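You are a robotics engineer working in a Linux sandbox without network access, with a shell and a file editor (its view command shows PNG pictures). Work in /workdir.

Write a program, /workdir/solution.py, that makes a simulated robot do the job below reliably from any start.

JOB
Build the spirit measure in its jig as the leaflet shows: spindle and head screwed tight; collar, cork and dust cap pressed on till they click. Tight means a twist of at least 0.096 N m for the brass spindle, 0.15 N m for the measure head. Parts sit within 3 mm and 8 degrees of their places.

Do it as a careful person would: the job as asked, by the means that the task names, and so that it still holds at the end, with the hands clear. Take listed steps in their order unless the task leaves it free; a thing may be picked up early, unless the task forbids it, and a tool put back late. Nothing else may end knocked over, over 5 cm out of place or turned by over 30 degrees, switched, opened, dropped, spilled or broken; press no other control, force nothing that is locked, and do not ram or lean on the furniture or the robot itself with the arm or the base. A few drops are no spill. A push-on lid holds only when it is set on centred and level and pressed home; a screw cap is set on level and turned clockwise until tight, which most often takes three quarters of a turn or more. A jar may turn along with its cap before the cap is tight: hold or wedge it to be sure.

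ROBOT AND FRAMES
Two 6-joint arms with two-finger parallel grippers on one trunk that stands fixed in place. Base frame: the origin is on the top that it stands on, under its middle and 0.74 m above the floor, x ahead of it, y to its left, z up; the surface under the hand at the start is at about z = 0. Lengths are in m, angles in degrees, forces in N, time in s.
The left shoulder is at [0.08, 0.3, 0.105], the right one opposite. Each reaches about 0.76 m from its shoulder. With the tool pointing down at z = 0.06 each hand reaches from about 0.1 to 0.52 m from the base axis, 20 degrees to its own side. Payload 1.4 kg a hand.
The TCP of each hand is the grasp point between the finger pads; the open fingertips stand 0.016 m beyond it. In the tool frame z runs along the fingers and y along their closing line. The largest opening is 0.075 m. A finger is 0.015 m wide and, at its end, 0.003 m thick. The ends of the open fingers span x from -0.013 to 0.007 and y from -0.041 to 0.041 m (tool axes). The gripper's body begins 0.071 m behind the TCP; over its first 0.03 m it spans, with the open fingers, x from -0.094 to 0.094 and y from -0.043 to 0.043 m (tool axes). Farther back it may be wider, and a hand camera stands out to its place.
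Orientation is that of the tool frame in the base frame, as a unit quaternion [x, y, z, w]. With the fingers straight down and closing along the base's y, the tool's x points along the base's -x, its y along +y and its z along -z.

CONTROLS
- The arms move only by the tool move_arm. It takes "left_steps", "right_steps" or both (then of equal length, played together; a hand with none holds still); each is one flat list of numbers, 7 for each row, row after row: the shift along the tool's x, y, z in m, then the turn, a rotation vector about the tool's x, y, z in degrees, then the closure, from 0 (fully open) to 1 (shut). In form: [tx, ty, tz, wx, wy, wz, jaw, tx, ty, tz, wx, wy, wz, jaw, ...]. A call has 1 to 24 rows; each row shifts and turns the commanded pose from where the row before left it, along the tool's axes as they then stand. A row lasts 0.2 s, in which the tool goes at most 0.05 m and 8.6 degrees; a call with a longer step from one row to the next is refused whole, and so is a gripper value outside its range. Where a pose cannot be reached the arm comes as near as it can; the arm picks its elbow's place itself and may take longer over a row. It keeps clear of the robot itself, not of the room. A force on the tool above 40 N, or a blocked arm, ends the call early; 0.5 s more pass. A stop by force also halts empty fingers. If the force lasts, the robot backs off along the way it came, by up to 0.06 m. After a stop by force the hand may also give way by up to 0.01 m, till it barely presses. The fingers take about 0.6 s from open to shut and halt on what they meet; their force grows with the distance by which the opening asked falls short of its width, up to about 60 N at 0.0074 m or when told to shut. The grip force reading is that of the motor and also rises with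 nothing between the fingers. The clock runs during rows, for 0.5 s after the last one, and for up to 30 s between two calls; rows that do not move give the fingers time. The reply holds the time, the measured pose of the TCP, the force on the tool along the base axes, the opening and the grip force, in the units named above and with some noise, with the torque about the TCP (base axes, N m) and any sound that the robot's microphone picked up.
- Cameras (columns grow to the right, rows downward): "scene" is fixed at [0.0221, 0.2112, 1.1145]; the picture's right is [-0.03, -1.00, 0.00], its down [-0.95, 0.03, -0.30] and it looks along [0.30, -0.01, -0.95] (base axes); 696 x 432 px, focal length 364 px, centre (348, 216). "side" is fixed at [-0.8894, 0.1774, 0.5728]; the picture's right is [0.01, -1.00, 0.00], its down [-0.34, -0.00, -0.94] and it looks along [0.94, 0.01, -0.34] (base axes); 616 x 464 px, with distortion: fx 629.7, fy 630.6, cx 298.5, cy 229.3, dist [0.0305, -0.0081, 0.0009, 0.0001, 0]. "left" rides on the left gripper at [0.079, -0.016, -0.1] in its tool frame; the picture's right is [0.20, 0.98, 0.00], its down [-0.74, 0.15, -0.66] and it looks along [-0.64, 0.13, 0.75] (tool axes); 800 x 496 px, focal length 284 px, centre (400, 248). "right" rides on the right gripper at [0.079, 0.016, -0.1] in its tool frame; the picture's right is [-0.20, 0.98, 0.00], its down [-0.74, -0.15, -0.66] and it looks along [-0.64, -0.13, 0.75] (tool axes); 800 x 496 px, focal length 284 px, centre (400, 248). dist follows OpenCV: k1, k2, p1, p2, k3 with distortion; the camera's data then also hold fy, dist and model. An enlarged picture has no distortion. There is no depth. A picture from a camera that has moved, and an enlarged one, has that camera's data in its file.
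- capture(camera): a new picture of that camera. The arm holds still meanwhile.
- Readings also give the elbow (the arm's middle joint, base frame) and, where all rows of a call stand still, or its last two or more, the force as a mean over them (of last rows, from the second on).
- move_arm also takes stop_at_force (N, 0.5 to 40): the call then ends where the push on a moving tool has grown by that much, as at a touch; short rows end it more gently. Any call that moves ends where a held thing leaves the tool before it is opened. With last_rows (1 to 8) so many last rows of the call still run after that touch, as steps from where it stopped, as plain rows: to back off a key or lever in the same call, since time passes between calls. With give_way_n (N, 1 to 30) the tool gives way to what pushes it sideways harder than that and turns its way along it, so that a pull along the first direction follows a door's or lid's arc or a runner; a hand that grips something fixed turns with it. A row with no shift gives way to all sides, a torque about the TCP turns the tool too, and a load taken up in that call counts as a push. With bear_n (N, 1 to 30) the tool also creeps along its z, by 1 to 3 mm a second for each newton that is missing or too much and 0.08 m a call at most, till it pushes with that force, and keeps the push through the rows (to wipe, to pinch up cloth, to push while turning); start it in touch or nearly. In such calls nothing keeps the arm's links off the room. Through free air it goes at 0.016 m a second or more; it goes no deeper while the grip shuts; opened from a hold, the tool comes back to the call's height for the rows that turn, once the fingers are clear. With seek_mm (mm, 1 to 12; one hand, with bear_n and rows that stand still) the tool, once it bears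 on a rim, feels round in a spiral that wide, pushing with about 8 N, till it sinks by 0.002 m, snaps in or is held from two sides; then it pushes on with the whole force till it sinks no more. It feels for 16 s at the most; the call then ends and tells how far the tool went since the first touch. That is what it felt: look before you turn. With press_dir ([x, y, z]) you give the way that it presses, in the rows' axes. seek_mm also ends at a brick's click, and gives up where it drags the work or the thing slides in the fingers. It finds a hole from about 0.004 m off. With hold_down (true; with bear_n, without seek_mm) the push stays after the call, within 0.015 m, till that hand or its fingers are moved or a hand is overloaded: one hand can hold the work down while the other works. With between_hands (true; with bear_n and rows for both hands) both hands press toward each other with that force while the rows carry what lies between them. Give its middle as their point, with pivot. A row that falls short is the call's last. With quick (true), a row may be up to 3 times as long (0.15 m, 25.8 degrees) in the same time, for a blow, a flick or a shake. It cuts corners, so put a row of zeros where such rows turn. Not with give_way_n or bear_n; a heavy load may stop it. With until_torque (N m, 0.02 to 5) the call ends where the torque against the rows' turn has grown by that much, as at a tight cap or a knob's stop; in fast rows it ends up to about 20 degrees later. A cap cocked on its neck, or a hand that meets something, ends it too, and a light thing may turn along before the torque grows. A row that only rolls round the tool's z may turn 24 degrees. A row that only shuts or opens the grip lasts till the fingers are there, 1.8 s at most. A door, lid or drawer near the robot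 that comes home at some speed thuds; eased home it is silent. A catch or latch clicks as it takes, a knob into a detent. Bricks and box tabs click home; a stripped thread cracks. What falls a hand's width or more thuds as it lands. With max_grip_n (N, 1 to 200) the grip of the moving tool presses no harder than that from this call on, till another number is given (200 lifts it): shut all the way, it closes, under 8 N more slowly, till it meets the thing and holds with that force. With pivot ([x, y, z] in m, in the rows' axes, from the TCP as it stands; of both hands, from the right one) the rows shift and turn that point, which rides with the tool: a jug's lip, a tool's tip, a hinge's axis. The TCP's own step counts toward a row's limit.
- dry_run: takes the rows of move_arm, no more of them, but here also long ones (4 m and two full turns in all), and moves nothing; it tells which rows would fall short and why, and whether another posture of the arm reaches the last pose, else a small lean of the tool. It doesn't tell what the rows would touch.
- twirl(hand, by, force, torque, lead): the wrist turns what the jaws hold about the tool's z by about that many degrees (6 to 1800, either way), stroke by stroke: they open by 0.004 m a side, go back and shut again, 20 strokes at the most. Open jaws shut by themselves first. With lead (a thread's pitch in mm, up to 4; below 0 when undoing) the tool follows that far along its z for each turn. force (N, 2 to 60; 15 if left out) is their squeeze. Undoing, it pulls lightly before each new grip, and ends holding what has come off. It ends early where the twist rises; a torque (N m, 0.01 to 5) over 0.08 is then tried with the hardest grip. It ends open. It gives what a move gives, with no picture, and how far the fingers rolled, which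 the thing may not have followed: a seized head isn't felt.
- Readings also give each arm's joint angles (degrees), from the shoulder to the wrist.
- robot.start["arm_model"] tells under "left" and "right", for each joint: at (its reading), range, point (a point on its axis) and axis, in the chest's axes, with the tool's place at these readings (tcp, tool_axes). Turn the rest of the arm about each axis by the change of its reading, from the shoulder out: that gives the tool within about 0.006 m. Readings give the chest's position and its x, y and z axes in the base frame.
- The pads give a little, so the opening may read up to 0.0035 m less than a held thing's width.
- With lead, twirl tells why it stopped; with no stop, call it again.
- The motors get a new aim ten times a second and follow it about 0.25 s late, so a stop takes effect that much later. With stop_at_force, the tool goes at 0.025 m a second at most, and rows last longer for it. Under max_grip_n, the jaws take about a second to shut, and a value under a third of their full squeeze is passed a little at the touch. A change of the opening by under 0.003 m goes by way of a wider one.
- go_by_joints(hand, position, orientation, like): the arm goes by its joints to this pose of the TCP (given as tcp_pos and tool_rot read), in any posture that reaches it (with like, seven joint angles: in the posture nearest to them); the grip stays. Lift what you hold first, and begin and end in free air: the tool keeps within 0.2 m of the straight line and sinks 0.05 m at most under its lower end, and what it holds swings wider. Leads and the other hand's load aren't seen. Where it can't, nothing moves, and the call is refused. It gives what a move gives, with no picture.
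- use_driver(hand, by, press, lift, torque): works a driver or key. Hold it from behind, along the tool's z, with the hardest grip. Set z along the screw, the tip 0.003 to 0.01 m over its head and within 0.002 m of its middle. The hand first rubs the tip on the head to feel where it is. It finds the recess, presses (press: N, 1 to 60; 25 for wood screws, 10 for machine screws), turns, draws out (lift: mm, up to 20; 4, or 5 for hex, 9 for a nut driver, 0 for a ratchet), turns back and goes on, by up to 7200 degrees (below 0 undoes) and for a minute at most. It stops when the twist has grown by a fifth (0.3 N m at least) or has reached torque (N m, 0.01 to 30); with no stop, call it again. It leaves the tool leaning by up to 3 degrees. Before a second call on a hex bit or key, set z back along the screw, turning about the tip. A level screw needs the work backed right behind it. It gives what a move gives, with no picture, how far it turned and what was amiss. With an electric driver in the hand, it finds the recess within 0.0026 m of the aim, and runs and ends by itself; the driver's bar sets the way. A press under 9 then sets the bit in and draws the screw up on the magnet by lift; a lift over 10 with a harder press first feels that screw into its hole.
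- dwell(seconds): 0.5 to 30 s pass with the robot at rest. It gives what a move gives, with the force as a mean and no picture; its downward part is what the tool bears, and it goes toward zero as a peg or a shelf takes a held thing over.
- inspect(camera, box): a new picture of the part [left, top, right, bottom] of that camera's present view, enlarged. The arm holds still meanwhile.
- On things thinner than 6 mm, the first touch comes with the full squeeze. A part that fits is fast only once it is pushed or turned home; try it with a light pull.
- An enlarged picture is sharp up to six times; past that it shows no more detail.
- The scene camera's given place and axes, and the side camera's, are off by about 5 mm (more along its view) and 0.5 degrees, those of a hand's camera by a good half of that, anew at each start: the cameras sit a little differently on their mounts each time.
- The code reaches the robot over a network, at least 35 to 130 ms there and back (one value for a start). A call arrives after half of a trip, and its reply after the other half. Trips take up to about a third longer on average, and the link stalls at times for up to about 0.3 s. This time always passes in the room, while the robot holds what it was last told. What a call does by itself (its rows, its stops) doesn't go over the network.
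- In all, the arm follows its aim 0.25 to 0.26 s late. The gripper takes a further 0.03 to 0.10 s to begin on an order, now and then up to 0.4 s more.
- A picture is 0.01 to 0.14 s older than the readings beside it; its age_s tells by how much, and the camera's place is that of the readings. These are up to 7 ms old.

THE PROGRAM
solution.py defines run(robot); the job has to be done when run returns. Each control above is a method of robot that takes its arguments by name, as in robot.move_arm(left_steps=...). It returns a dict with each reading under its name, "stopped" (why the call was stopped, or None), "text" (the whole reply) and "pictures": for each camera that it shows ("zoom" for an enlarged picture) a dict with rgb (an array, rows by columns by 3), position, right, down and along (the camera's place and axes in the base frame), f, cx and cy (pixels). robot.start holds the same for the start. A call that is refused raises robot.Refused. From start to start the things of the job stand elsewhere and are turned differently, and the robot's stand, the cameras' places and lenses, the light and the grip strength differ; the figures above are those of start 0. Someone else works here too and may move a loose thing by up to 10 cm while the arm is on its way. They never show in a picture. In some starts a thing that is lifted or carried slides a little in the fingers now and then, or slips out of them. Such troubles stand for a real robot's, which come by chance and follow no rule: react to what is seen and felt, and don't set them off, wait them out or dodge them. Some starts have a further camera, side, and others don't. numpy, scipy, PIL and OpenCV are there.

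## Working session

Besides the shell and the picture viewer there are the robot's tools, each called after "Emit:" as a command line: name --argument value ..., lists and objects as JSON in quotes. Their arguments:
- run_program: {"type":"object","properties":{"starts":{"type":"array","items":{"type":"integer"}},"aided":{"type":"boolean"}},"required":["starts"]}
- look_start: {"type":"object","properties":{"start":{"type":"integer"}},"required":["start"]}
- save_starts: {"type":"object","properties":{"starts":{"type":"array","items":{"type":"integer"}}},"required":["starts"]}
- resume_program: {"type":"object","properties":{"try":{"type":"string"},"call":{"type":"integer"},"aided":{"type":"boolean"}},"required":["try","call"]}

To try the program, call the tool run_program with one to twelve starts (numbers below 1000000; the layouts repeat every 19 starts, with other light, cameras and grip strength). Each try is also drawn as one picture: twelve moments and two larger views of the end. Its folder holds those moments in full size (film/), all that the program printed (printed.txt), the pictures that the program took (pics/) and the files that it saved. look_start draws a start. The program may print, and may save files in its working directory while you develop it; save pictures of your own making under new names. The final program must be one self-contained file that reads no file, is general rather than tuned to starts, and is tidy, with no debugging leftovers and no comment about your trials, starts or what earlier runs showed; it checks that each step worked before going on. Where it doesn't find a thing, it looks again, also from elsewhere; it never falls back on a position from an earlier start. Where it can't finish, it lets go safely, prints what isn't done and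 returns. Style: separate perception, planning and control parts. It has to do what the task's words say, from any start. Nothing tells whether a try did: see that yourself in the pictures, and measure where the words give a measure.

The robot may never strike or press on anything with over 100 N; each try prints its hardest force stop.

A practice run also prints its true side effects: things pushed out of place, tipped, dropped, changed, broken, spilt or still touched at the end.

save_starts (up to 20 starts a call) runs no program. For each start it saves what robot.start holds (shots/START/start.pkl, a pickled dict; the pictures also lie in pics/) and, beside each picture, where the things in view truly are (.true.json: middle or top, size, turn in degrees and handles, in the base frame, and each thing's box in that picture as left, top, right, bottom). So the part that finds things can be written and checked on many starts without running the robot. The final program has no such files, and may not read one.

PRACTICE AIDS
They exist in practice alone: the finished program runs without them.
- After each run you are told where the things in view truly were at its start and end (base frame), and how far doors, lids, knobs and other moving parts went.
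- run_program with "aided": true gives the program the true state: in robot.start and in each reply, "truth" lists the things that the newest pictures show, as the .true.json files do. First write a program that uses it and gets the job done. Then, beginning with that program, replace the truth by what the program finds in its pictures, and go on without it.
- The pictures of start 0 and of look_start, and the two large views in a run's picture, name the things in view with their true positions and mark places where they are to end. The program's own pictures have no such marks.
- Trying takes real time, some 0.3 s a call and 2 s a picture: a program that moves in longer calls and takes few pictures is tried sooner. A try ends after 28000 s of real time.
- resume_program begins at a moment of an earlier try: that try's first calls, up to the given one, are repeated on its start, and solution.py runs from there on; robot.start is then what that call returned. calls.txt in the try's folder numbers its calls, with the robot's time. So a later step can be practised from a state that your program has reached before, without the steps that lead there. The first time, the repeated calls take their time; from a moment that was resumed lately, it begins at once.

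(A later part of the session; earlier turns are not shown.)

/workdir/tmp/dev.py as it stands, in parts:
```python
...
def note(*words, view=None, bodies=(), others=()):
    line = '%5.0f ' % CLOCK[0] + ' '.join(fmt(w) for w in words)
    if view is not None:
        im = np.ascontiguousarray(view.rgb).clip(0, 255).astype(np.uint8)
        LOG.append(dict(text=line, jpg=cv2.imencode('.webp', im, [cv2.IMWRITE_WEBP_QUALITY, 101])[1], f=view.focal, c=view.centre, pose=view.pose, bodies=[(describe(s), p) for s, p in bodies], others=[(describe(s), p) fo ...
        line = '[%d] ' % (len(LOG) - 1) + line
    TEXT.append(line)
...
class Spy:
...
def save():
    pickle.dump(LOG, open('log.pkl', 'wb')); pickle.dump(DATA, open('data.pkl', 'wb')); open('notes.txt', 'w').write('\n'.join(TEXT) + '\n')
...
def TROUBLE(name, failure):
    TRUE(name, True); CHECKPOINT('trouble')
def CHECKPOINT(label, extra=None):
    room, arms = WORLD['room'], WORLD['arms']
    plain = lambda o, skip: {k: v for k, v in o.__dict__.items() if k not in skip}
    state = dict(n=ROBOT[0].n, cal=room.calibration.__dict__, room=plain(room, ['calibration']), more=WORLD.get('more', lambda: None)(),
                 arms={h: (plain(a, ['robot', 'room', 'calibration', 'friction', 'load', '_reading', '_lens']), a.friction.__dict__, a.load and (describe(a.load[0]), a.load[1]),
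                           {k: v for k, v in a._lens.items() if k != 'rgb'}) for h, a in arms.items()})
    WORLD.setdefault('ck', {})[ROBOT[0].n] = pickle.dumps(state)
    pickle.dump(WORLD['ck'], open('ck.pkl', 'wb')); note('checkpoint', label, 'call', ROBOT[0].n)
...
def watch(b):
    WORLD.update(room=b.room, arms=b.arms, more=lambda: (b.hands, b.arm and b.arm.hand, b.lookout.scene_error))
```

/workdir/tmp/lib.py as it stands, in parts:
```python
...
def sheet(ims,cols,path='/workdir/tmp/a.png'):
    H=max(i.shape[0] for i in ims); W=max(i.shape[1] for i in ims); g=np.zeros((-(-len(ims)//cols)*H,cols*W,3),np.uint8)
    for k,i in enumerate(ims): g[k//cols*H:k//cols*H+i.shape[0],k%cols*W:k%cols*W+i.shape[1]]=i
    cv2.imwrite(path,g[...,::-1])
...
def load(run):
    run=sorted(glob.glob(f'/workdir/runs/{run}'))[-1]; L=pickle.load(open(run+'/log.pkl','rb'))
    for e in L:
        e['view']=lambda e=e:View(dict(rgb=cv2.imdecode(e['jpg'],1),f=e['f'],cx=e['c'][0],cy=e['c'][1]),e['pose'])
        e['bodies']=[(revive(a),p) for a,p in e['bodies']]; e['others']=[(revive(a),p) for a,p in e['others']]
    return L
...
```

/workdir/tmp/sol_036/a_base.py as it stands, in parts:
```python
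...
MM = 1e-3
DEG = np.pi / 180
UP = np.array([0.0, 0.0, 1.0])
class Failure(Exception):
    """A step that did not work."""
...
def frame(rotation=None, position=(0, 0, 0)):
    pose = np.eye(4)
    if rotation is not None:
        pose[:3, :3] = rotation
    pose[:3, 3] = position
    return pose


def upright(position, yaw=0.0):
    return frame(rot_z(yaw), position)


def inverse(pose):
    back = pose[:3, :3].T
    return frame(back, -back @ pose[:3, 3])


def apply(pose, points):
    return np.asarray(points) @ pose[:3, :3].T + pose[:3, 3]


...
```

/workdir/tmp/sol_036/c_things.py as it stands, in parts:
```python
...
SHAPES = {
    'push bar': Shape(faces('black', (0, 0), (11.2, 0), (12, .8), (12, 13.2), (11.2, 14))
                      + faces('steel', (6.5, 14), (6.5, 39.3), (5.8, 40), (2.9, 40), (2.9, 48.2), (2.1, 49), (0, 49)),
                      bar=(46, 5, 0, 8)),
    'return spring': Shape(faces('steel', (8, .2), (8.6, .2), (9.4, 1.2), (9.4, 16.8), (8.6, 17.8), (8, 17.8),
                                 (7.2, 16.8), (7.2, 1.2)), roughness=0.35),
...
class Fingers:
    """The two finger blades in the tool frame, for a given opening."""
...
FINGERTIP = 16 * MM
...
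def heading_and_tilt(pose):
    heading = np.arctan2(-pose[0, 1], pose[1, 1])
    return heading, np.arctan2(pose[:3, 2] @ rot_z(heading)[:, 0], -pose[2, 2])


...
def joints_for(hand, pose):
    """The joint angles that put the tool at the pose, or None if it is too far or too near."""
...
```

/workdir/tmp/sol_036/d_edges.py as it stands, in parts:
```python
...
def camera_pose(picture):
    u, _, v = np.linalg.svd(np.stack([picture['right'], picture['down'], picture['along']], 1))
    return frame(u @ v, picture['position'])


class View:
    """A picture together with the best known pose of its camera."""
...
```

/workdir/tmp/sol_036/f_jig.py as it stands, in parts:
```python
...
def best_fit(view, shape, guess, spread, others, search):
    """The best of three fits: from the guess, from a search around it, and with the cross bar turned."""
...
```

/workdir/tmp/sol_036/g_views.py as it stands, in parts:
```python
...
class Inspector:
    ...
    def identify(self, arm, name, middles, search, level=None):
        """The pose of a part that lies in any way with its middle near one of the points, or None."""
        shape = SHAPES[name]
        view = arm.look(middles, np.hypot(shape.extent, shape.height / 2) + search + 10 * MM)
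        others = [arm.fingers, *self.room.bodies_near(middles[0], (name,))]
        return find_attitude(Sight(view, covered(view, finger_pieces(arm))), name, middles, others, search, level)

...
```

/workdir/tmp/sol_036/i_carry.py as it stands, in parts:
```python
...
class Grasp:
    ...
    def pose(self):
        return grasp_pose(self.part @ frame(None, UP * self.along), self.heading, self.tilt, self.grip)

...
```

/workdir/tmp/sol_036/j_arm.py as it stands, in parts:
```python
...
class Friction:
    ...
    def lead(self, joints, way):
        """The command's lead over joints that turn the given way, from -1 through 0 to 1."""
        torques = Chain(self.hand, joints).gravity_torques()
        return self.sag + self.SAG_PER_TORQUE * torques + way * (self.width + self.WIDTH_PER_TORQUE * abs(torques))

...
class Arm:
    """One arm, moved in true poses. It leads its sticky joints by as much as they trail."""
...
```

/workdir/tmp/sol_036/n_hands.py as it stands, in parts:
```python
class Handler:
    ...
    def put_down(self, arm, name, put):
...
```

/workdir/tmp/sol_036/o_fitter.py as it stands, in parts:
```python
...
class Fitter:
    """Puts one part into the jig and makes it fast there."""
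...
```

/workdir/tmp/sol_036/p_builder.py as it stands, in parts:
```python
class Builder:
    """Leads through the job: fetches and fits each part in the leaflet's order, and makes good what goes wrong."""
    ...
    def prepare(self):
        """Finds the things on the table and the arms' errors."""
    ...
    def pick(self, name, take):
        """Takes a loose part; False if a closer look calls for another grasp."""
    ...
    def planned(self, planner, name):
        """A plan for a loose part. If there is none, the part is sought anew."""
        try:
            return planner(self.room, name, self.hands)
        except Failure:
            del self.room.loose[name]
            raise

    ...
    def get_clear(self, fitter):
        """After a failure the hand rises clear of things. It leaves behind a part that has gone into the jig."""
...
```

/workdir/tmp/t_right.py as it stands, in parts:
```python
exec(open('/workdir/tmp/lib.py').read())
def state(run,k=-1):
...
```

```bash
cd /workdir; sed -n 140,280p sol/c_things.py; cat sol/g_calib.py
```

```text
    def __init__(self, opening):
        self.half = opening / 2

    def contains(self, points, margin=0.8 * MM):
        back, across, out = self.TIP - points[..., 2], self.EDGE - points[..., 0], abs(points[..., 1]) - self.half
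        return ((back > -margin) & (across > -margin) & (out > -margin)
                & (across < np.interp(back, self.BACK, self.WIDTH) + 3 * margin)
                & (out < np.interp(back, self.BACK, self.THICKNESS) + margin))


class FingerEdges(Fingers):
    """Those edges of the blades that the hand's own camera sees against the room."""
    roughness = 0.01 * MM

    def contains(self, points, margin=0.0):
        return np.zeros(points.shape[:-1], bool)

    def outline(self, eye, spacing=1.0 * MM):
        pieces = []
        for side in (-1, 1):
            def point(across, out, back):
                return np.array([self.EDGE - across, side * (self.half + out), self.TIP - back])
            outward = np.array([0, side, 0.0])
            ridge = [point(0, self.THICKNESS[k], self.BACK[k]) for k in range(3)]
            heel = point(self.WIDTH[0], 0, 0)
            pieces += [segment(ridge[0], ridge[1], outward, 20), segment(ridge[1], ridge[2], outward, 14),
                       segment(heel, point(43 * MM, 1.3 * MM, 35 * MM), -outward, 20),
                       segment(point(3 * MM, 0, 0), point(11 * MM, 0, 0), -outward, 8),
                       segment(point(0, 0.8 * MM, 0), point(0, 2.2 * MM, 0), UP, 4)]
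        return [np.vstack(column) for column in zip(*pieces)]


class Group:
    """Several (shape, pose) bodies taken as one rigid body."""
    bar = None

    def __init__(self, bodies, roughness=0.05 * MM):
        self.bodies, self.roughness = list(bodies), roughness

    def contains(self, points):
        return np.any([shape.contains(apply(inverse(pose), points)) for shape, pose in self.bodies], 0)

    def outline(self, eye, spacing=1.0 * MM):
        pieces = []
        for shape, pose in self.bodies:
            points, tangents, outward = shape.outline(apply(inverse(pose), eye), spacing)
            pieces.append((apply(pose, points), tangents @ pose[:3, :3].T, outward @ pose[:3, :3].T))
        return [np.vstack(column) for column in zip(*pieces)]


# ======================================================================================
# The arms' kinematics. Joints: yaw, shoulder, elbow, wrist pitch, wrist yaw, roll.
# ======================================================================================

SIDES = {'left': 1.0, 'right': -1.0}
LINKS = np.array([[0.02, 0, 0], [0, 0, 0.264], [-0.06, 0, 0.245], [0, 0, 0.0736], [0, 0, 0], [0.044, 0, 0.1667]])
TURNS = (rot_z, rot_y, rot_y, rot_y, rot_x, rot_z)
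AXES = (2, 1, 1, 1, 0, 2)
LOWEST = np.array([-143, -83, 22, -84, -84, -113]) * DEG
HIGHEST = np.array([143, 113, 170, 84, 84, 113]) * DEG
MASSES = np.array([0, 1.24, 0.85, 0.46, 0.35, 0.9])
MASS_CENTRES = np.array([[0, 0, 0], [0, 0, 0.13], [-0.055, 0, 0.12], [-0.02, 0, 0.06], [0, 0, 0], [0.01, 0, 0.08]])
STIFFNESS = np.array([80, 80, 80, 10, 10, 10.0])
FULL_OPENING = 75 * MM
FINGERTIP = 16 * MM


def arm_base(hand):
    return np.array([0.06, 0.3 * SIDES[hand], 0.105])


def tool_pose(position, heading, tilt):
    """A pose whose fingers close level and lean from straight down toward the heading."""
    return frame(rot_z(heading) @ rot_y(np.pi - tilt), position)


def heading_and_tilt(pose):
    heading = np.arctan2(-pose[0, 1], pose[1, 1])
    return heading, np.arctan2(pose[:3, 2] @ rot_z(heading)[:, 0], -pose[2, 2])


class Chain:
    """An arm at given joint angles: its joints' places and axes, and the tool's pose."""

    def __init__(self, hand, joints, shift=0.0):
        rotation, point = np.eye(3), arm_base(hand) + shift
        self.points, self.axes, self.centres = np.zeros((3, 6, 3))
        for k in range(6):
            rotation = rotation @ TURNS[k](joints[k])
            self.points[k], self.axes[k] = point, rotation[:, AXES[k]]
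            self.centres[k] = point + rotation @ MASS_CENTRES[k]
            point = point + rotation @ LINKS[k]
        self.tool = frame(rotation, point)

    def jacobian(self, point=None):
        point = self.tool[:3, 3] if point is None else point
        return np.hstack([np.cross(self.axes, point - self.points), self.axes]).T

    def gravity_torques(self):
        mass = np.cumsum(MASSES[::-1])[::-1, None]
        moment = np.cumsum((MASSES[:, None] * self.centres)[::-1], 0)[::-1]
        return (np.cross(moment - mass * self.points, -9.81 * UP) * self.axes).sum(1)


def joints_for(hand, pose):
    """The joint angles that put the tool at the pose, or None if it is too far or too near."""
    wrist = pose[:3, 3] - pose[:3, :3] @ LINKS[5] - arm_base(hand)
    yaw = np.arctan2(wrist[1], wrist[0])
    turn = rot_z(-yaw) @ pose[:3, :3]
    pitch = np.arctan2(turn[0, 2], turn[2, 2]) % (2 * np.pi)
    x = np.hypot(wrist[0], wrist[1]) - LINKS[0, 0] - LINKS[3, 2] * np.sin(pitch)
    z = wrist[2] - LINKS[3, 2] * np.cos(pitch)
    upper, fore = LINKS[1, 2], np.linalg.norm(LINKS[2])
    cosine = (x * x + z * z - upper ** 2 - fore ** 2) / (2 * upper * fore)
    if abs(cosine) > 1:
        return None
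    bend = np.arccos(cosine)
    shoulder = np.arctan2(x, z) - np.arctan2(fore * np.sin(bend), upper + fore * cosine)
    elbow = bend + np.arctan2(-LINKS[2, 0], LINKS[2, 2])
    return np.array([yaw, shoulder, elbow, pitch - shoulder - elbow, -np.arcsin(turn[1, 2]),
                     np.arctan2(turn[1, 0], turn[1, 1])])


def read_pose(hand, reading):
    return frame(Rotation.from_quat(reading[hand + '_tool_rot']).as_matrix(), reading[hand + '_tcp_pos'])


def joints_near(hand, joints, pose, doubt):
    """Joint angles that are known within a doubt, sharpened by the tool's pose."""
    chain, weights = Chain(hand, joints), np.repeat([1 / (0.1 * MM), 1 / 6e-4], 3)
    miss = np.r_[pose[:3, 3] - chain.tool[:3, 3], untwist(pose @ inverse(chain.tool))[3:]]
    system = np.vstack([chain.jacobian() * weights[:, None], np.eye(6) / doubt])
    return joints + np.linalg.lstsq(system, np.r_[miss * weights, np.zeros(6)], rcond=None)[0]


def read_joints(hand, reading):
    q, side = np.radians(reading[hand + '_joint angles']), SIDES[hand]
    joints = np.array([-side * q[0], q[1], q[3], q[4], -side * (q[5] - np.pi / 2), -side * q[6]])
    return joints_near(hand, joints, read_pose(hand, reading), 0.03 * DEG)

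class Calibration:
    """Where the hands truly are, learned from the pictures that their cameras take of the jig.

    A true joint angle is the motor's plus an offset, a bend under the arm's weight and a play that
    depends on the way the joint last turned. A small twist of the tool and a shift of the whole arm
    take up the rest. The fingertips are taken to be read nearly right in the middle of the arm's range.
    """
    EXPECTED = np.r_[np.zeros(6), np.array([0, .04, .06, .3, .3, 0, -.1, 0, 0, -.08, -.1, -.1]) * DEG, np.zeros(9)]
    SPREAD = np.r_[np.array([1, .8, 1, 3, 3, 4, .01, .04, .06, .35, .3, .01, .12, .03, .03, .1, .12, .12]) * DEG,
                   np.full(3, 0.8 * MM), np.full(3, 0.25 * DEG), np.full(3, 3 * MM)]
    MIDDLE = Chain('left', joints_for('left', tool_pose([0.4, 0.3, 0.12], 0, 0))).jacobian()[:3]
    JOINT_NOISE = np.array([.08, .04, .04, .12, .12, .15]) * DEG

    def __init__(self):
        self.values = {hand: self.EXPECTED.copy() for hand in SIDES}
        self.jig = self._first_jig = None
        self._sightings = []

    def set_rough_jig(self, pose):
        self.jig = self._first_jig = pose

    def count(self, hand):
        return sum(sighting[0] == hand for sighting in self._sightings)

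    def play(self, hand):
        return self.values[hand][12:18]

    def shift(self, hand):
        return self.values[hand][24:] - self.MIDDLE @ self.values[hand][:6]

    def _correction(self, hand, joints, sense):
        values = self.values[hand]
        return values[:6] + values[6:12] * Chain(hand, joints).gravity_torques() + values[12:18] * sense

    def chain(self, hand, joints, sense):
        chain = Chain(hand, joints + self._correction(hand, joints, sense), self.shift(hand))
        chain.tool = chain.tool @ twist(self.values[hand][18:24])
        return chain

    def motor_joints(self, hand, pose, slack=0.0):
        """The motor angles for a true tool pose, or None if the arm cannot take it."""
        true = joints_for(hand, shifted(pose, -self.shift(hand)) @ inverse(twist(self.values[hand][18:24])))
        if true is None:
            return None
        joints = true - self._correction(hand, true - self.values[hand][:6], 0.0)
        return joints if np.all((joints > LOWEST - slack) & (joints < HIGHEST + slack)) else None

    def learn(self, hand, joints, sense, fit):
        """Takes in a fit of the jig that was made with the arm at these motor angles."""
        seen = inverse(self.chain(hand, joints, sense).tool) @ fit.pose
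        self._sightings.append((hand, joints, sense, seen, fit.covariance))
        DATA.append(('sighting', hand, joints, sense, seen, fit.covariance, self._first_jig))
        for tolerance in (np.inf, 100, 30, 30):
            self._improve(tolerance)

    def _improve(self, tolerance):
        """One step toward the likeliest values. Sightings that miss by more than the tolerance count less."""
        hands, size = list(SIDES), len(self.EXPECTED)
        jig_off = np.r_[(self.jig - self._first_jig)[:2, 3], wrap(yaw_of(self.jig) - yaw_of(self._first_jig))]
        weights = np.r_[self.SPREAD, self.SPREAD, 8 * MM, 8 * MM, 1.5 * DEG] ** -2
        information = np.diag(weights)
        pull = -weights * np.concatenate([self.values[hand] - self.EXPECTED for hand in hands] + [jig_off])
        turn = np.kron(np.eye(2), self.jig[:3, :3])
        for hand, joints, sense, seen, covariance in self._sightings:
            chain = self.chain(hand, joints, sense)
            placed = chain.tool @ seen
            miss = turn @ untwist(inverse(self.jig) @ placed)
            by_joint, axes = chain.jacobian(placed[:3, 3]), chain.tool[:3, :3]
            by_tool = np.block([[axes, np.cross(axes.T, placed[:3, 3] - chain.tool[:3, 3]).T], [0 * axes, axes]])
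            slopes, first = np.zeros((6, len(weights))), hands.index(hand) * size
            by_shift, by_bend = np.eye(6, 3), by_joint * chain.gravity_torques()
            slopes[:, first:first + size] = np.hstack([by_joint - by_shift @ self.MIDDLE, by_bend, by_joint * sense,
                                                       by_tool, by_shift])
            slopes[[0, 1, 5], [-3, -2, -1]] = -1
            weight = np.linalg.inv(2 * turn @ covariance @ turn.T + by_joint * self.JOINT_NOISE ** 2 @ by_joint.T
                                   + np.diag(np.repeat([0.15 * MM, 0.05 * DEG], 3) ** 2))
            weight /= 1 + miss @ weight @ miss / tolerance
            information += slopes.T @ weight @ slopes
            pull -= slopes.T @ weight @ miss
        step = np.linalg.solve(information, pull)
        for k, hand in enumerate(hands):
            self.values[hand] = self.values[hand] + step[k * size:(k + 1) * size]
        self.jig = upright(self.jig[:3, 3] + [step[-3], step[-2], 0], yaw_of(self.jig) + step[-1])
```

```bash
cd /workdir; cat > tmp/t_far.py <<'E'
exec(open('/workdir/tmp/lib.py').read())
import os
d='/workdir/runs/036_start224/pics/'
j0=json.load(open(d+'000_right.json')); print(j0.keys())
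st=pickle.load(open('/workdir/shots/15/start.pkl','rb'))
ims=[]
for n in (470,471,476,481,487,492,497,499,501,503,505,511,514,516,518,520,522,527,531,533,535,543):
    f=glob.glob(d+'%03d_*.json'%n)[0]; j=json.load(open(f))
    print(n,np.array(j['position'])*1000, np.array(j['along']))
    if n in (497,501,503,505,511,518,520,522,527,533,535,543): 
        im=cv2.imread(f[:-4]+'png')[::-1,::-1,::-1]; im=cv2.resize(im,None,fx=.5,fy=.5,interpolation=cv2.INTER_AREA).copy(); cv2.putText(im,str(n),(3,14),0,.5,(255,255,0)); ims.append(im)
sheet(ims,4)
E
python tmp/t_far.py
```

```text
dict_keys(['position', 'right', 'down', 'along', 'f', 'cx', 'cy', 'age_s'])
470 [ 651.6 -172.1   46.3] [0.96 0.05 0.29]
471 [ 652.2 -171.7   47.6] [0.95 0.05 0.29]
476 [ 626.2 -178.5   64.8] [0.95 0.05 0.31]
481 [ 652.9 -173.5   67. ] [0.94 0.04 0.33]
487 [ 652.8 -173.2   66.7] [0.94 0.04 0.33]
492 [ 624.  -178.9   53.7] [0.96 0.05 0.27]
497 [ 632.  -177.6   54.8] [0.94 0.04 0.33]
499 [ 632.  -177.6   54.8] [0.94 0.04 0.33]
501 [ 660.8 -172.3   33.6] [0.94 0.04 0.35]
503 [ 660.9 -171.9   31.6] [0.94 0.04 0.35]
505 [ 660.4 -171.6   31.4] [0.94 0.04 0.35]
511 [ 529.7 -196.8   87.3] [1.   0.05 0.06]
514 [ 630.5 -178.2   52.7] [0.94 0.04 0.33]
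516 [ 630.4 -178.    52.7] [0.94 0.04 0.33]
518 [ 660.9 -172.5   29.2] [0.94 0.04 0.34]
520 [ 661.  -171.4   28.2] [0.94 0.04 0.35]
522 [ 660.9 -171.1   28.4] [0.94 0.04 0.35]
527 [ 532.3 -196.    89.2] [1.   0.05 0.07]
531 [ 629.  -163.7   51.7] [ 0.95 -0.04  0.32]
533 [ 629.  -163.7   51.7] [ 0.95 -0.04  0.32]
535 [ 659.5 -162.6   26.5] [ 0.94 -0.04  0.33]
543 [ 535.5 -195.7   92.6] [1.   0.06 0.08]
```

View /workdir/tmp/a.png

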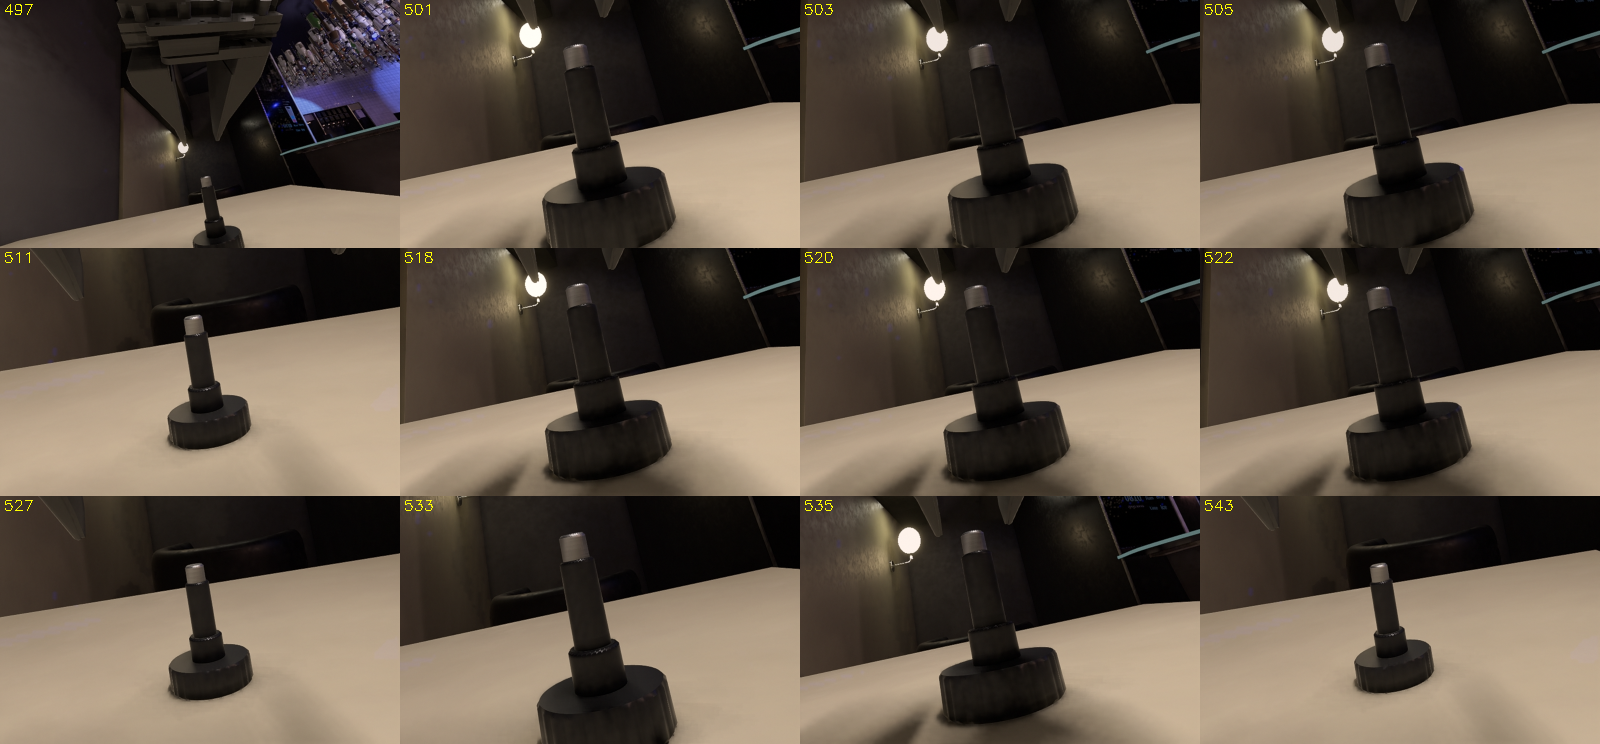

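```bash
cd /workdir; sed -n 1,126p sol/f_parts.py | grep -n "^def \|^[A-Z]" ; grep -n "^def \|^class " sol/d_edges.py; sed -n '/^def best_fit/,/^$/p' sol/d_edges.py sol/f_jig.py; cat > tmp/t_far.py <<'E'
exec(open('/workdir/tmp/lib.py').read())
d='/workdir/runs/036_start224/pics/'
def pic(n):
    f=glob.glob(d+'%03d_*.json'%n)[0]; j=json.load(open(f)); j['rgb']=cv2.imread(f[:-4]+'png')[...,::-1].copy(); return j
R=np.array([[-0.20,0.98,0.0],[-0.74,-0.15,-0.66],[-0.64,-0.13,0.75]]).T; U,_,V=np.linalg.svd(R); mount=frame(U@V,[.079,.016,-.1])
ims=[]; S=SHAPES['measure head']
for n in (499,501,503,505,518,520,522,535):
    j=pic(n); view=View(j,camera_pose(j)); tool=view.pose@inverse(mount)
    best=None
    for dz in (-.02,-.01,0,.01,.02):
      for dy in (-.01,0,.01):
        g=upright(np.array([.78,-.159+dy,dz]))
        fit=best_fit(view,S,g,np.array([.01,.01,.01,3*DEG,3*DEG,1*DEG]),[],12*MM)
        if best is None or fit.support>best.support: best=fit
    P=best.pose; lean=P[:3,2]
    Rz=Rotation.align_vectors([UP],[lean])[0].as_matrix(); T=frame(Rz,-Rz@P[:3,3])
    t=T@tool; print(n,'%.2f'%best.support,'part',P[:3,3]*1000,lean[:2]/DEG,'cam',apply(T,view.eye)*1000,'corner',apply(t,[Fingers.EDGE,0,FINGERTIP])*1000,'tilt',np.array(heading_and_tilt(t))/DEG,'q',joints_for('right',tool)/DEG if joints_for('right',tool) is not None else None)
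E
python tmp/t_far.py
```

```text
3:AROUND = np.array([rot_z(a)[:, 0] for a in np.arange(24) * np.pi / 12])
4:FAINT_MERIT, FAIR_MERIT, CLEAR_MERIT = 0.15, 0.26, 0.45
7:def part_pattern(name, pose):
16:def likely_poses(sight, name, resting, spots, count):
50:def find_parts(sight, choices, doubtful):
70:def rotations_with(name, leans):
77:def colour_share(sight, shape, pose, others):
105:def turned_over(name, pose):
109:def find_attitude(sight, name, middles, others, search, level=None):
6:def camera_pose(picture):
11:class View:
69:def zoom_box(view, points, margin):
80:def gradients(plane, scale):
84:def sample(image, pixels):
90:def unhidden(points, eye, bodies):
100:class Outline:
125:class Fit:
136:def clarity(strength):
141:def best_shift(view, pixels, normals, reach, step):
150:def nearest_edges(view, pixels, normals, reach):
164:def covariance_of(spread):
169:def fit_outline(view, shape, guess, spread, others=(), search=0.0, reach=1.6 * MM, start=None):
def best_fit(view, shape, guess, spread, others, search):
    """The best of three fits: from the guess, from a search around it, and with the cross bar turned."""
    best = fit_outline(view, shape, guess, spread, others)
    if best.support < 0.7:
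        sought = fit_outline(view, shape, guess, spread, others, search=search)
        best = sought if sought.support > best.support + 0.05 else best
    if shape.bar is not None and 0 < best.support < 0.7:
        start = best_turn(view, shape, best.pose, others)
        turned = guess @ frame(rot_z(yaw_of(inverse(guess) @ start)))
        other = fit_outline(view, shape, turned, spread_in(guess, turned, spread), others, start=start)
        best = other if other.support > best.support else best
    return best

499 0.88 part [ 785.95 -161.19  -10.66] [ 2.65 -1.53] cam [-156.82  -14.75   58.69] corner [-23.11  -4.29  89.96] tilt [11.36 71.23] q [ 9.95 59.28 49.17  2.62 -2.06  1.56]
501 0.75 part [ 787.29 -161.83   -9.21] [ 1.34 -1.57] cam [-127.46   -9.33   40.1 ] corner [ 6.25  1.04 71.46] tilt [11.38 71.29] q [ 9.97 72.52 28.58  8.62 -2.04  1.58]
503 0.71 part [ 787.6  -161.49   -9.68] [ 1.15 -1.61] cam [-127.51   -9.27   39.01] corner [ 6.3   1.14 69.9 ] tilt [11.38 71.09] q [10.01 72.59 28.89  8.24 -2.    1.58]
505 0.71 part [ 787.03 -161.15   -9.15] [ 0.97 -1.57] cam [-127.3    -9.36   38.68] corner [ 6.5   1.12 69.58] tilt [11.42 71.1 ] q [10.05 71.84 30.5   7.19 -2.    1.57]
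518 0.68 part [ 788.86 -161.98   -9.17] [ 0.99 -1.65] cam [-128.61   -9.44   36.45] corner [ 5.53  1.01 65.88] tilt [11.35 70.45] q [ 9.97 73.6  27.24  9.35 -2.02  1.51]
520 0.69 part [ 787.91 -160.95   -9.2 ] [ 0.99 -1.62] cam [-127.53   -9.42   35.49] corner [ 6.41  1.18 65.74] tilt [11.44 70.81] q [10.07 72.94 28.91  7.98 -1.99  1.53]
522 0.68 part [ 787.75 -160.51   -8.96] [ 1.04 -1.64] cam [-127.51   -9.54   35.34] corner [ 6.44  0.65 65.7 ] tilt [11.25 70.85] q [10.11 72.88 28.99  7.98 -1.77  1.57]
535 0.68 part [ 789.38 -162.03   -8.69] [ 0.99 -1.46] cam [-130.47    0.3    32.95] corner [ 4.19 -0.69 61.87] tilt [ 6.45 70.23] q [11.17 73.45 27.98  9.2   3.8   3.33]
```

```bash
cd /workdir; cat > tmp/run_g.py <<'E'

def run(robot):
    robot = Spy(robot)
    try:
        play = Arm.play
        def spy_play(self, commands, *a, **k):
            play(self, commands, *a, **k)
            if self.joints[2] < 55 * DEG:
                note('   play', len(commands), 'lead', (commands[max(-2, -len(commands))] - self.joints)[1:4] / DEG, 'q', self.joints[1:4] / DEG, 'model', self.friction.lead(self.joints, 0)[1:4] / DEG, (self.friction.lead(self.joints, 1) - self.friction.lead(self.joints, 0))[1:4] / DEG, 'F', self._reading[self.hand + '_wrist_force'], 'tip', apply(self.pose, [Fingers.EDGE, 0, FINGERTIP]) * 1000)
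        Arm.play = spy_play
        builder = Builder(robot); watch(builder); builder.prepare(); CHECKPOINT('ready')
        name = 'measure head'; fitter = Fitter(builder.room, builder.inspector, name)
        for _ in range(4):
            try:
                if name in builder.room.astray: builder.identify(name, builder.room.loose[name])
                for _ in range(6):
                    take, put = builder.planned(plan_transfer, name)
                    if builder.pick(name, take): break
                else: raise Failure('cannot be taken')
                if put: builder.handler.put_down(builder.arm, name, put)
                print('relayed'); break
            except Failure as failure:
                note('FAILURE', failure); print(failure); TROUBLE(name, failure); builder.get_clear(fitter)
    except Exception:
        import traceback; note(traceback.format_exc())
    finally:
        save()
E
./mk.sh tmp/run_g.py; sed -n '/^def loose_spread/,/^def fit_held/p' sol/f_jig.py
```

```text
def loose_spread(name, guess, doubt):
    """How far off a loose part may be."""
    lean = (0.6 if stands(guess) else 4) * DEG
    turn = (0.1 if SHAPES[name].bar is None else 6) * DEG
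    return spread_in(np.eye(4), guess, [doubt, doubt, 2.5 * MM, 0, 0, 0]) + np.diag([0, 0, 0, lean, lean, turn]) ** 2


def held_spread(name, tool, guess, doubt):
    """How far off a part may be between the fingers, which centre it and leave it free in their plane."""
    spread = spread_in(tool, guess, [doubt, 0.3 * MM, doubt, 0.5 * DEG, doubt / 0.04, 0.7 * DEG])
    if SHAPES[name].bar is not None:
        spread[5, 5] += (3 * DEG) ** 2
    return spread


def fit_held(view, name, tool, held, others, doubt):
```

Emit:
run_program --starts '[224,243,262,281]' --aided true

```text
start 224: the program ran to its end; ended at 310 s after 153 calls; force stops 0; side effects: none; picture: runs/037_start224/film.png
truly, at the start (base frame, m): push bar middle [0.443, -0.086, 0.025], turned 146.0 degrees; return spring middle [0.357, -0.087, 0.009], turned -10.0 degrees; chrome housing middle [0.03, 0.145, 0.011], turned 26.0 degrees; red seal middle [0.213, -0.031, 0.015], turned 3.0 degrees; sight tube middle [0.428, 0.115, 0.017], turned 63.0 degrees; green seal middle [0.139, -0.036, 0.015], turned 3.0 degrees; brass spindle middle [0.361, -0.138, 0.027], turned -177.0 degrees; measure head middle [0.78, -0.159, 0.031], turned -75.0 degrees; copper collar middle [0.67, -0.024, 0.006], turned 163.0 degrees; tapered cork middle [0.342, 0.095, 0.014], turned 19.0 degrees; dust cap middle [0.654, 0.107, 0.007], turned -53.0 degrees; leaflet middle [0.542, 0.308, 0.133], turned -12.0 degrees; seal rest middle [0.176, -0.033, 0.006], turned 3.0 degrees
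truly, at the end (base frame, m): push bar middle [0.443, -0.086, 0.025], turned 146.0 degrees; return spring middle [0.357, -0.087, 0.009], turned -10.0 degrees; chrome housing middle [0.03, 0.145, 0.011], turned 26.0 degrees; red seal middle [0.213, -0.031, 0.015], turned 3.0 degrees; sight tube middle [0.428, 0.115, 0.017], turned 63.0 degrees; green seal middle [0.139, -0.036, 0.015], turned 3.0 degrees; brass spindle middle [0.361, -0.138, 0.027], turned -177.0 degrees; measure head middle [0.273, 0.134, 0.031], turned -38.0 degrees; copper collar middle [0.67, -0.024, 0.006], turned 163.0 degrees; tapered cork middle [0.342, 0.095, 0.014], turned 19.0 degrees; dust cap middle [0.654, 0.107, 0.007], turned -53.0 degrees; seal rest middle [0.176, -0.033, 0.006], turned 3.0 degrees; leaflet middle [0.542, 0.308, 0.133], turned -12.0 degrees
the fingers do not get to the measure head
relayed

start 243: the program ran to its end; ended at 219 s after 117 calls; force stops 0; side effects: none; picture: runs/037_start243/film.png
truly, at the start (base frame, m): push bar middle [0.443, -0.086, 0.025], turned 146.0 degrees; return spring middle [0.357, -0.087, 0.009], turned -10.0 degrees; chrome housing middle [0.03, 0.145, 0.011], turned 26.0 degrees; red seal middle [0.213, -0.031, 0.015], turned 3.0 degrees; sight tube middle [0.428, 0.115, 0.017], turned 63.0 degrees; green seal middle [0.139, -0.036, 0.015], turned 3.0 degrees; brass spindle middle [0.361, -0.138, 0.027], turned -177.0 degrees; measure head middle [0.78, -0.159, 0.031], turned -75.0 degrees; copper collar middle [0.67, -0.024, 0.006], turned 163.0 degrees; tapered cork middle [0.342, 0.095, 0.014], turned 19.0 degrees; dust cap middle [0.654, 0.107, 0.007], turned -53.0 degrees; leaflet middle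 [0.542, 0.308, 0.133], turned -12.0 degrees; seal rest middle [0.176, -0.033, 0.006], turned 3.0 degrees
truly, at the end (base frame, m): push bar middle [0.443, -0.086, 0.025], turned 146.0 degrees; return spring middle [0.357, -0.087, 0.009], turned -10.0 degrees; chrome housing middle [0.03, 0.145, 0.011], turned 26.0 degrees; red seal middle [0.213, -0.031, 0.015], turned 3.0 degrees; sight tube middle [0.428, 0.115, 0.017], turned 63.0 degrees; green seal middle [0.139, -0.036, 0.015], turned 3.0 degrees; brass spindle middle [0.361, -0.138, 0.027], turned -177.0 degrees; measure head middle [0.271, 0.135, 0.031], turned -38.0 degrees; copper collar middle [0.67, -0.024, 0.006], turned 163.0 degrees; tapered cork middle [0.342, 0.095, 0.014], turned 19.0 degrees; dust cap middle [0.654, 0.107, 0.007], turned -53.0 degrees; seal rest middle [0.176, -0.033, 0.006], turned 3.0 degrees; leaflet middle [0.542, 0.308, 0.133], turned -12.0 degrees
relayed

start 262: the program ran to its end; ended at 300 s after 155 calls; force stops 0; side effects: none; picture: runs/037_start262/film.png
truly, at the start (base frame, m): push bar middle [0.443, -0.086, 0.025], turned 146.0 degrees; return spring middle [0.357, -0.087, 0.009], turned -10.0 degrees; chrome housing middle [0.03, 0.145, 0.011], turned 26.0 degrees; red seal middle [0.213, -0.031, 0.015], turned 3.0 degrees; sight tube middle [0.428, 0.115, 0.017], turned 63.0 degrees; green seal middle [0.139, -0.036, 0.015], turned 3.0 degrees; brass spindle middle [0.361, -0.138, 0.027], turned -177.0 degrees; measure head middle [0.78, -0.159, 0.031], turned -75.0 degrees; copper collar middle [0.67, -0.024, 0.006], turned 163.0 degrees; tapered cork middle [0.342, 0.095, 0.014], turned 19.0 degrees; dust cap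 middle [0.654, 0.107, 0.007], turned -53.0 degrees; leaflet middle [0.542, 0.308, 0.133], turned -12.0 degrees; seal rest middle [0.176, -0.033, 0.006], turned 3.0 degrees
truly, at the end (base frame, m): push bar middle [0.443, -0.086, 0.025], turned 146.0 degrees; return spring middle [0.357, -0.087, 0.009], turned -10.0 degrees; chrome housing middle [0.03, 0.145, 0.011], turned 26.0 degrees; red seal middle [0.213, -0.031, 0.015], turned 3.0 degrees; sight tube middle [0.428, 0.115, 0.017], turned 63.0 degrees; green seal middle [0.139, -0.036, 0.015], turned 3.0 degrees; brass spindle middle [0.361, -0.138, 0.027], turned -177.0 degrees; measure head middle [0.78, -0.159, 0.031], turned -75.0 degrees; copper collar middle [0.67, -0.024, 0.006], turned 163.0 degrees; tapered cork middle [0.342, 0.095, 0.014], turned 19.0 degrees; dust cap middle [0.654, 0.107, 0.007], turned -53.0 degrees; seal rest middle [0.176, -0.033, 0.006], turned 3.0 degrees; leaflet middle [0.542, 0.308, 0.133], turned -12.0 degrees
the measure head is no longer there
the measure head is no longer there
the measure head is no longer there
the fingers do not get to the measure head

start 281: the program ran to its end; ended at 343 s after 169 calls; force stops 0; side effects: none; picture: runs/037_start281/film.png
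truly, at the start (base frame, m): push bar middle [0.443, -0.086, 0.025], turned 146.0 degrees; return spring middle [0.357, -0.087, 0.009], turned -10.0 degrees; chrome housing middle [0.03, 0.145, 0.011], turned 26.0 degrees; red seal middle [0.213, -0.031, 0.015], turned 3.0 degrees; sight tube middle [0.428, 0.115, 0.017], turned 63.0 degrees; green seal middle [0.139, -0.036, 0.015], turned 3.0 degrees; brass spindle middle [0.361, -0.138, 0.027], turned -177.0 degrees; measure head middle [0.78, -0.159, 0.031], turned -75.0 degrees; copper collar middle [0.67, -0.024, 0.006], turned 163.0 degrees; tapered cork middle [0.342, 0.095, 0.014], turned 19.0 degrees; dust cap middle [0.654, 0.107, 0.007], turned -53.0 degrees; leaflet middle [0.542, 0.308, 0.133], turned -12.0 degrees; seal rest middle [0.176, -0.033, 0.006], turned 3.0 degrees
truly, at the end (base frame, m): push bar middle [0.443, -0.086, 0.025], turned 146.0 degrees; return spring middle [0.357, -0.087, 0.009], turned -10.0 degrees; chrome housing middle [0.03, 0.145, 0.011], turned 26.0 degrees; red seal middle [0.213, -0.031, 0.015], turned 3.0 degrees; sight tube middle [0.428, 0.115, 0.017], turned 63.0 degrees; green seal middle [0.139, -0.036, 0.015], turned 3.0 degrees; brass spindle middle [0.361, -0.138, 0.027], turned -177.0 degrees; measure head middle [0.785, -0.16, 0.031], turned -84.0 degrees; copper collar middle [0.67, -0.024, 0.006], turned 163.0 degrees; tapered cork middle [0.342, 0.095, 0.014], turned 19.0 degrees; dust cap middle [0.654, 0.107, 0.007], turned -53.0 degrees; seal rest middle [0.176, -0.033, 0.006], turned 3.0 degrees; leaflet middle [0.542, 0.308, 0.133], turned -12.0 degrees
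the measure head is no longer there
the measure head is no longer there
the fingers do not get to the measure head
the fingers missed the measure head
```

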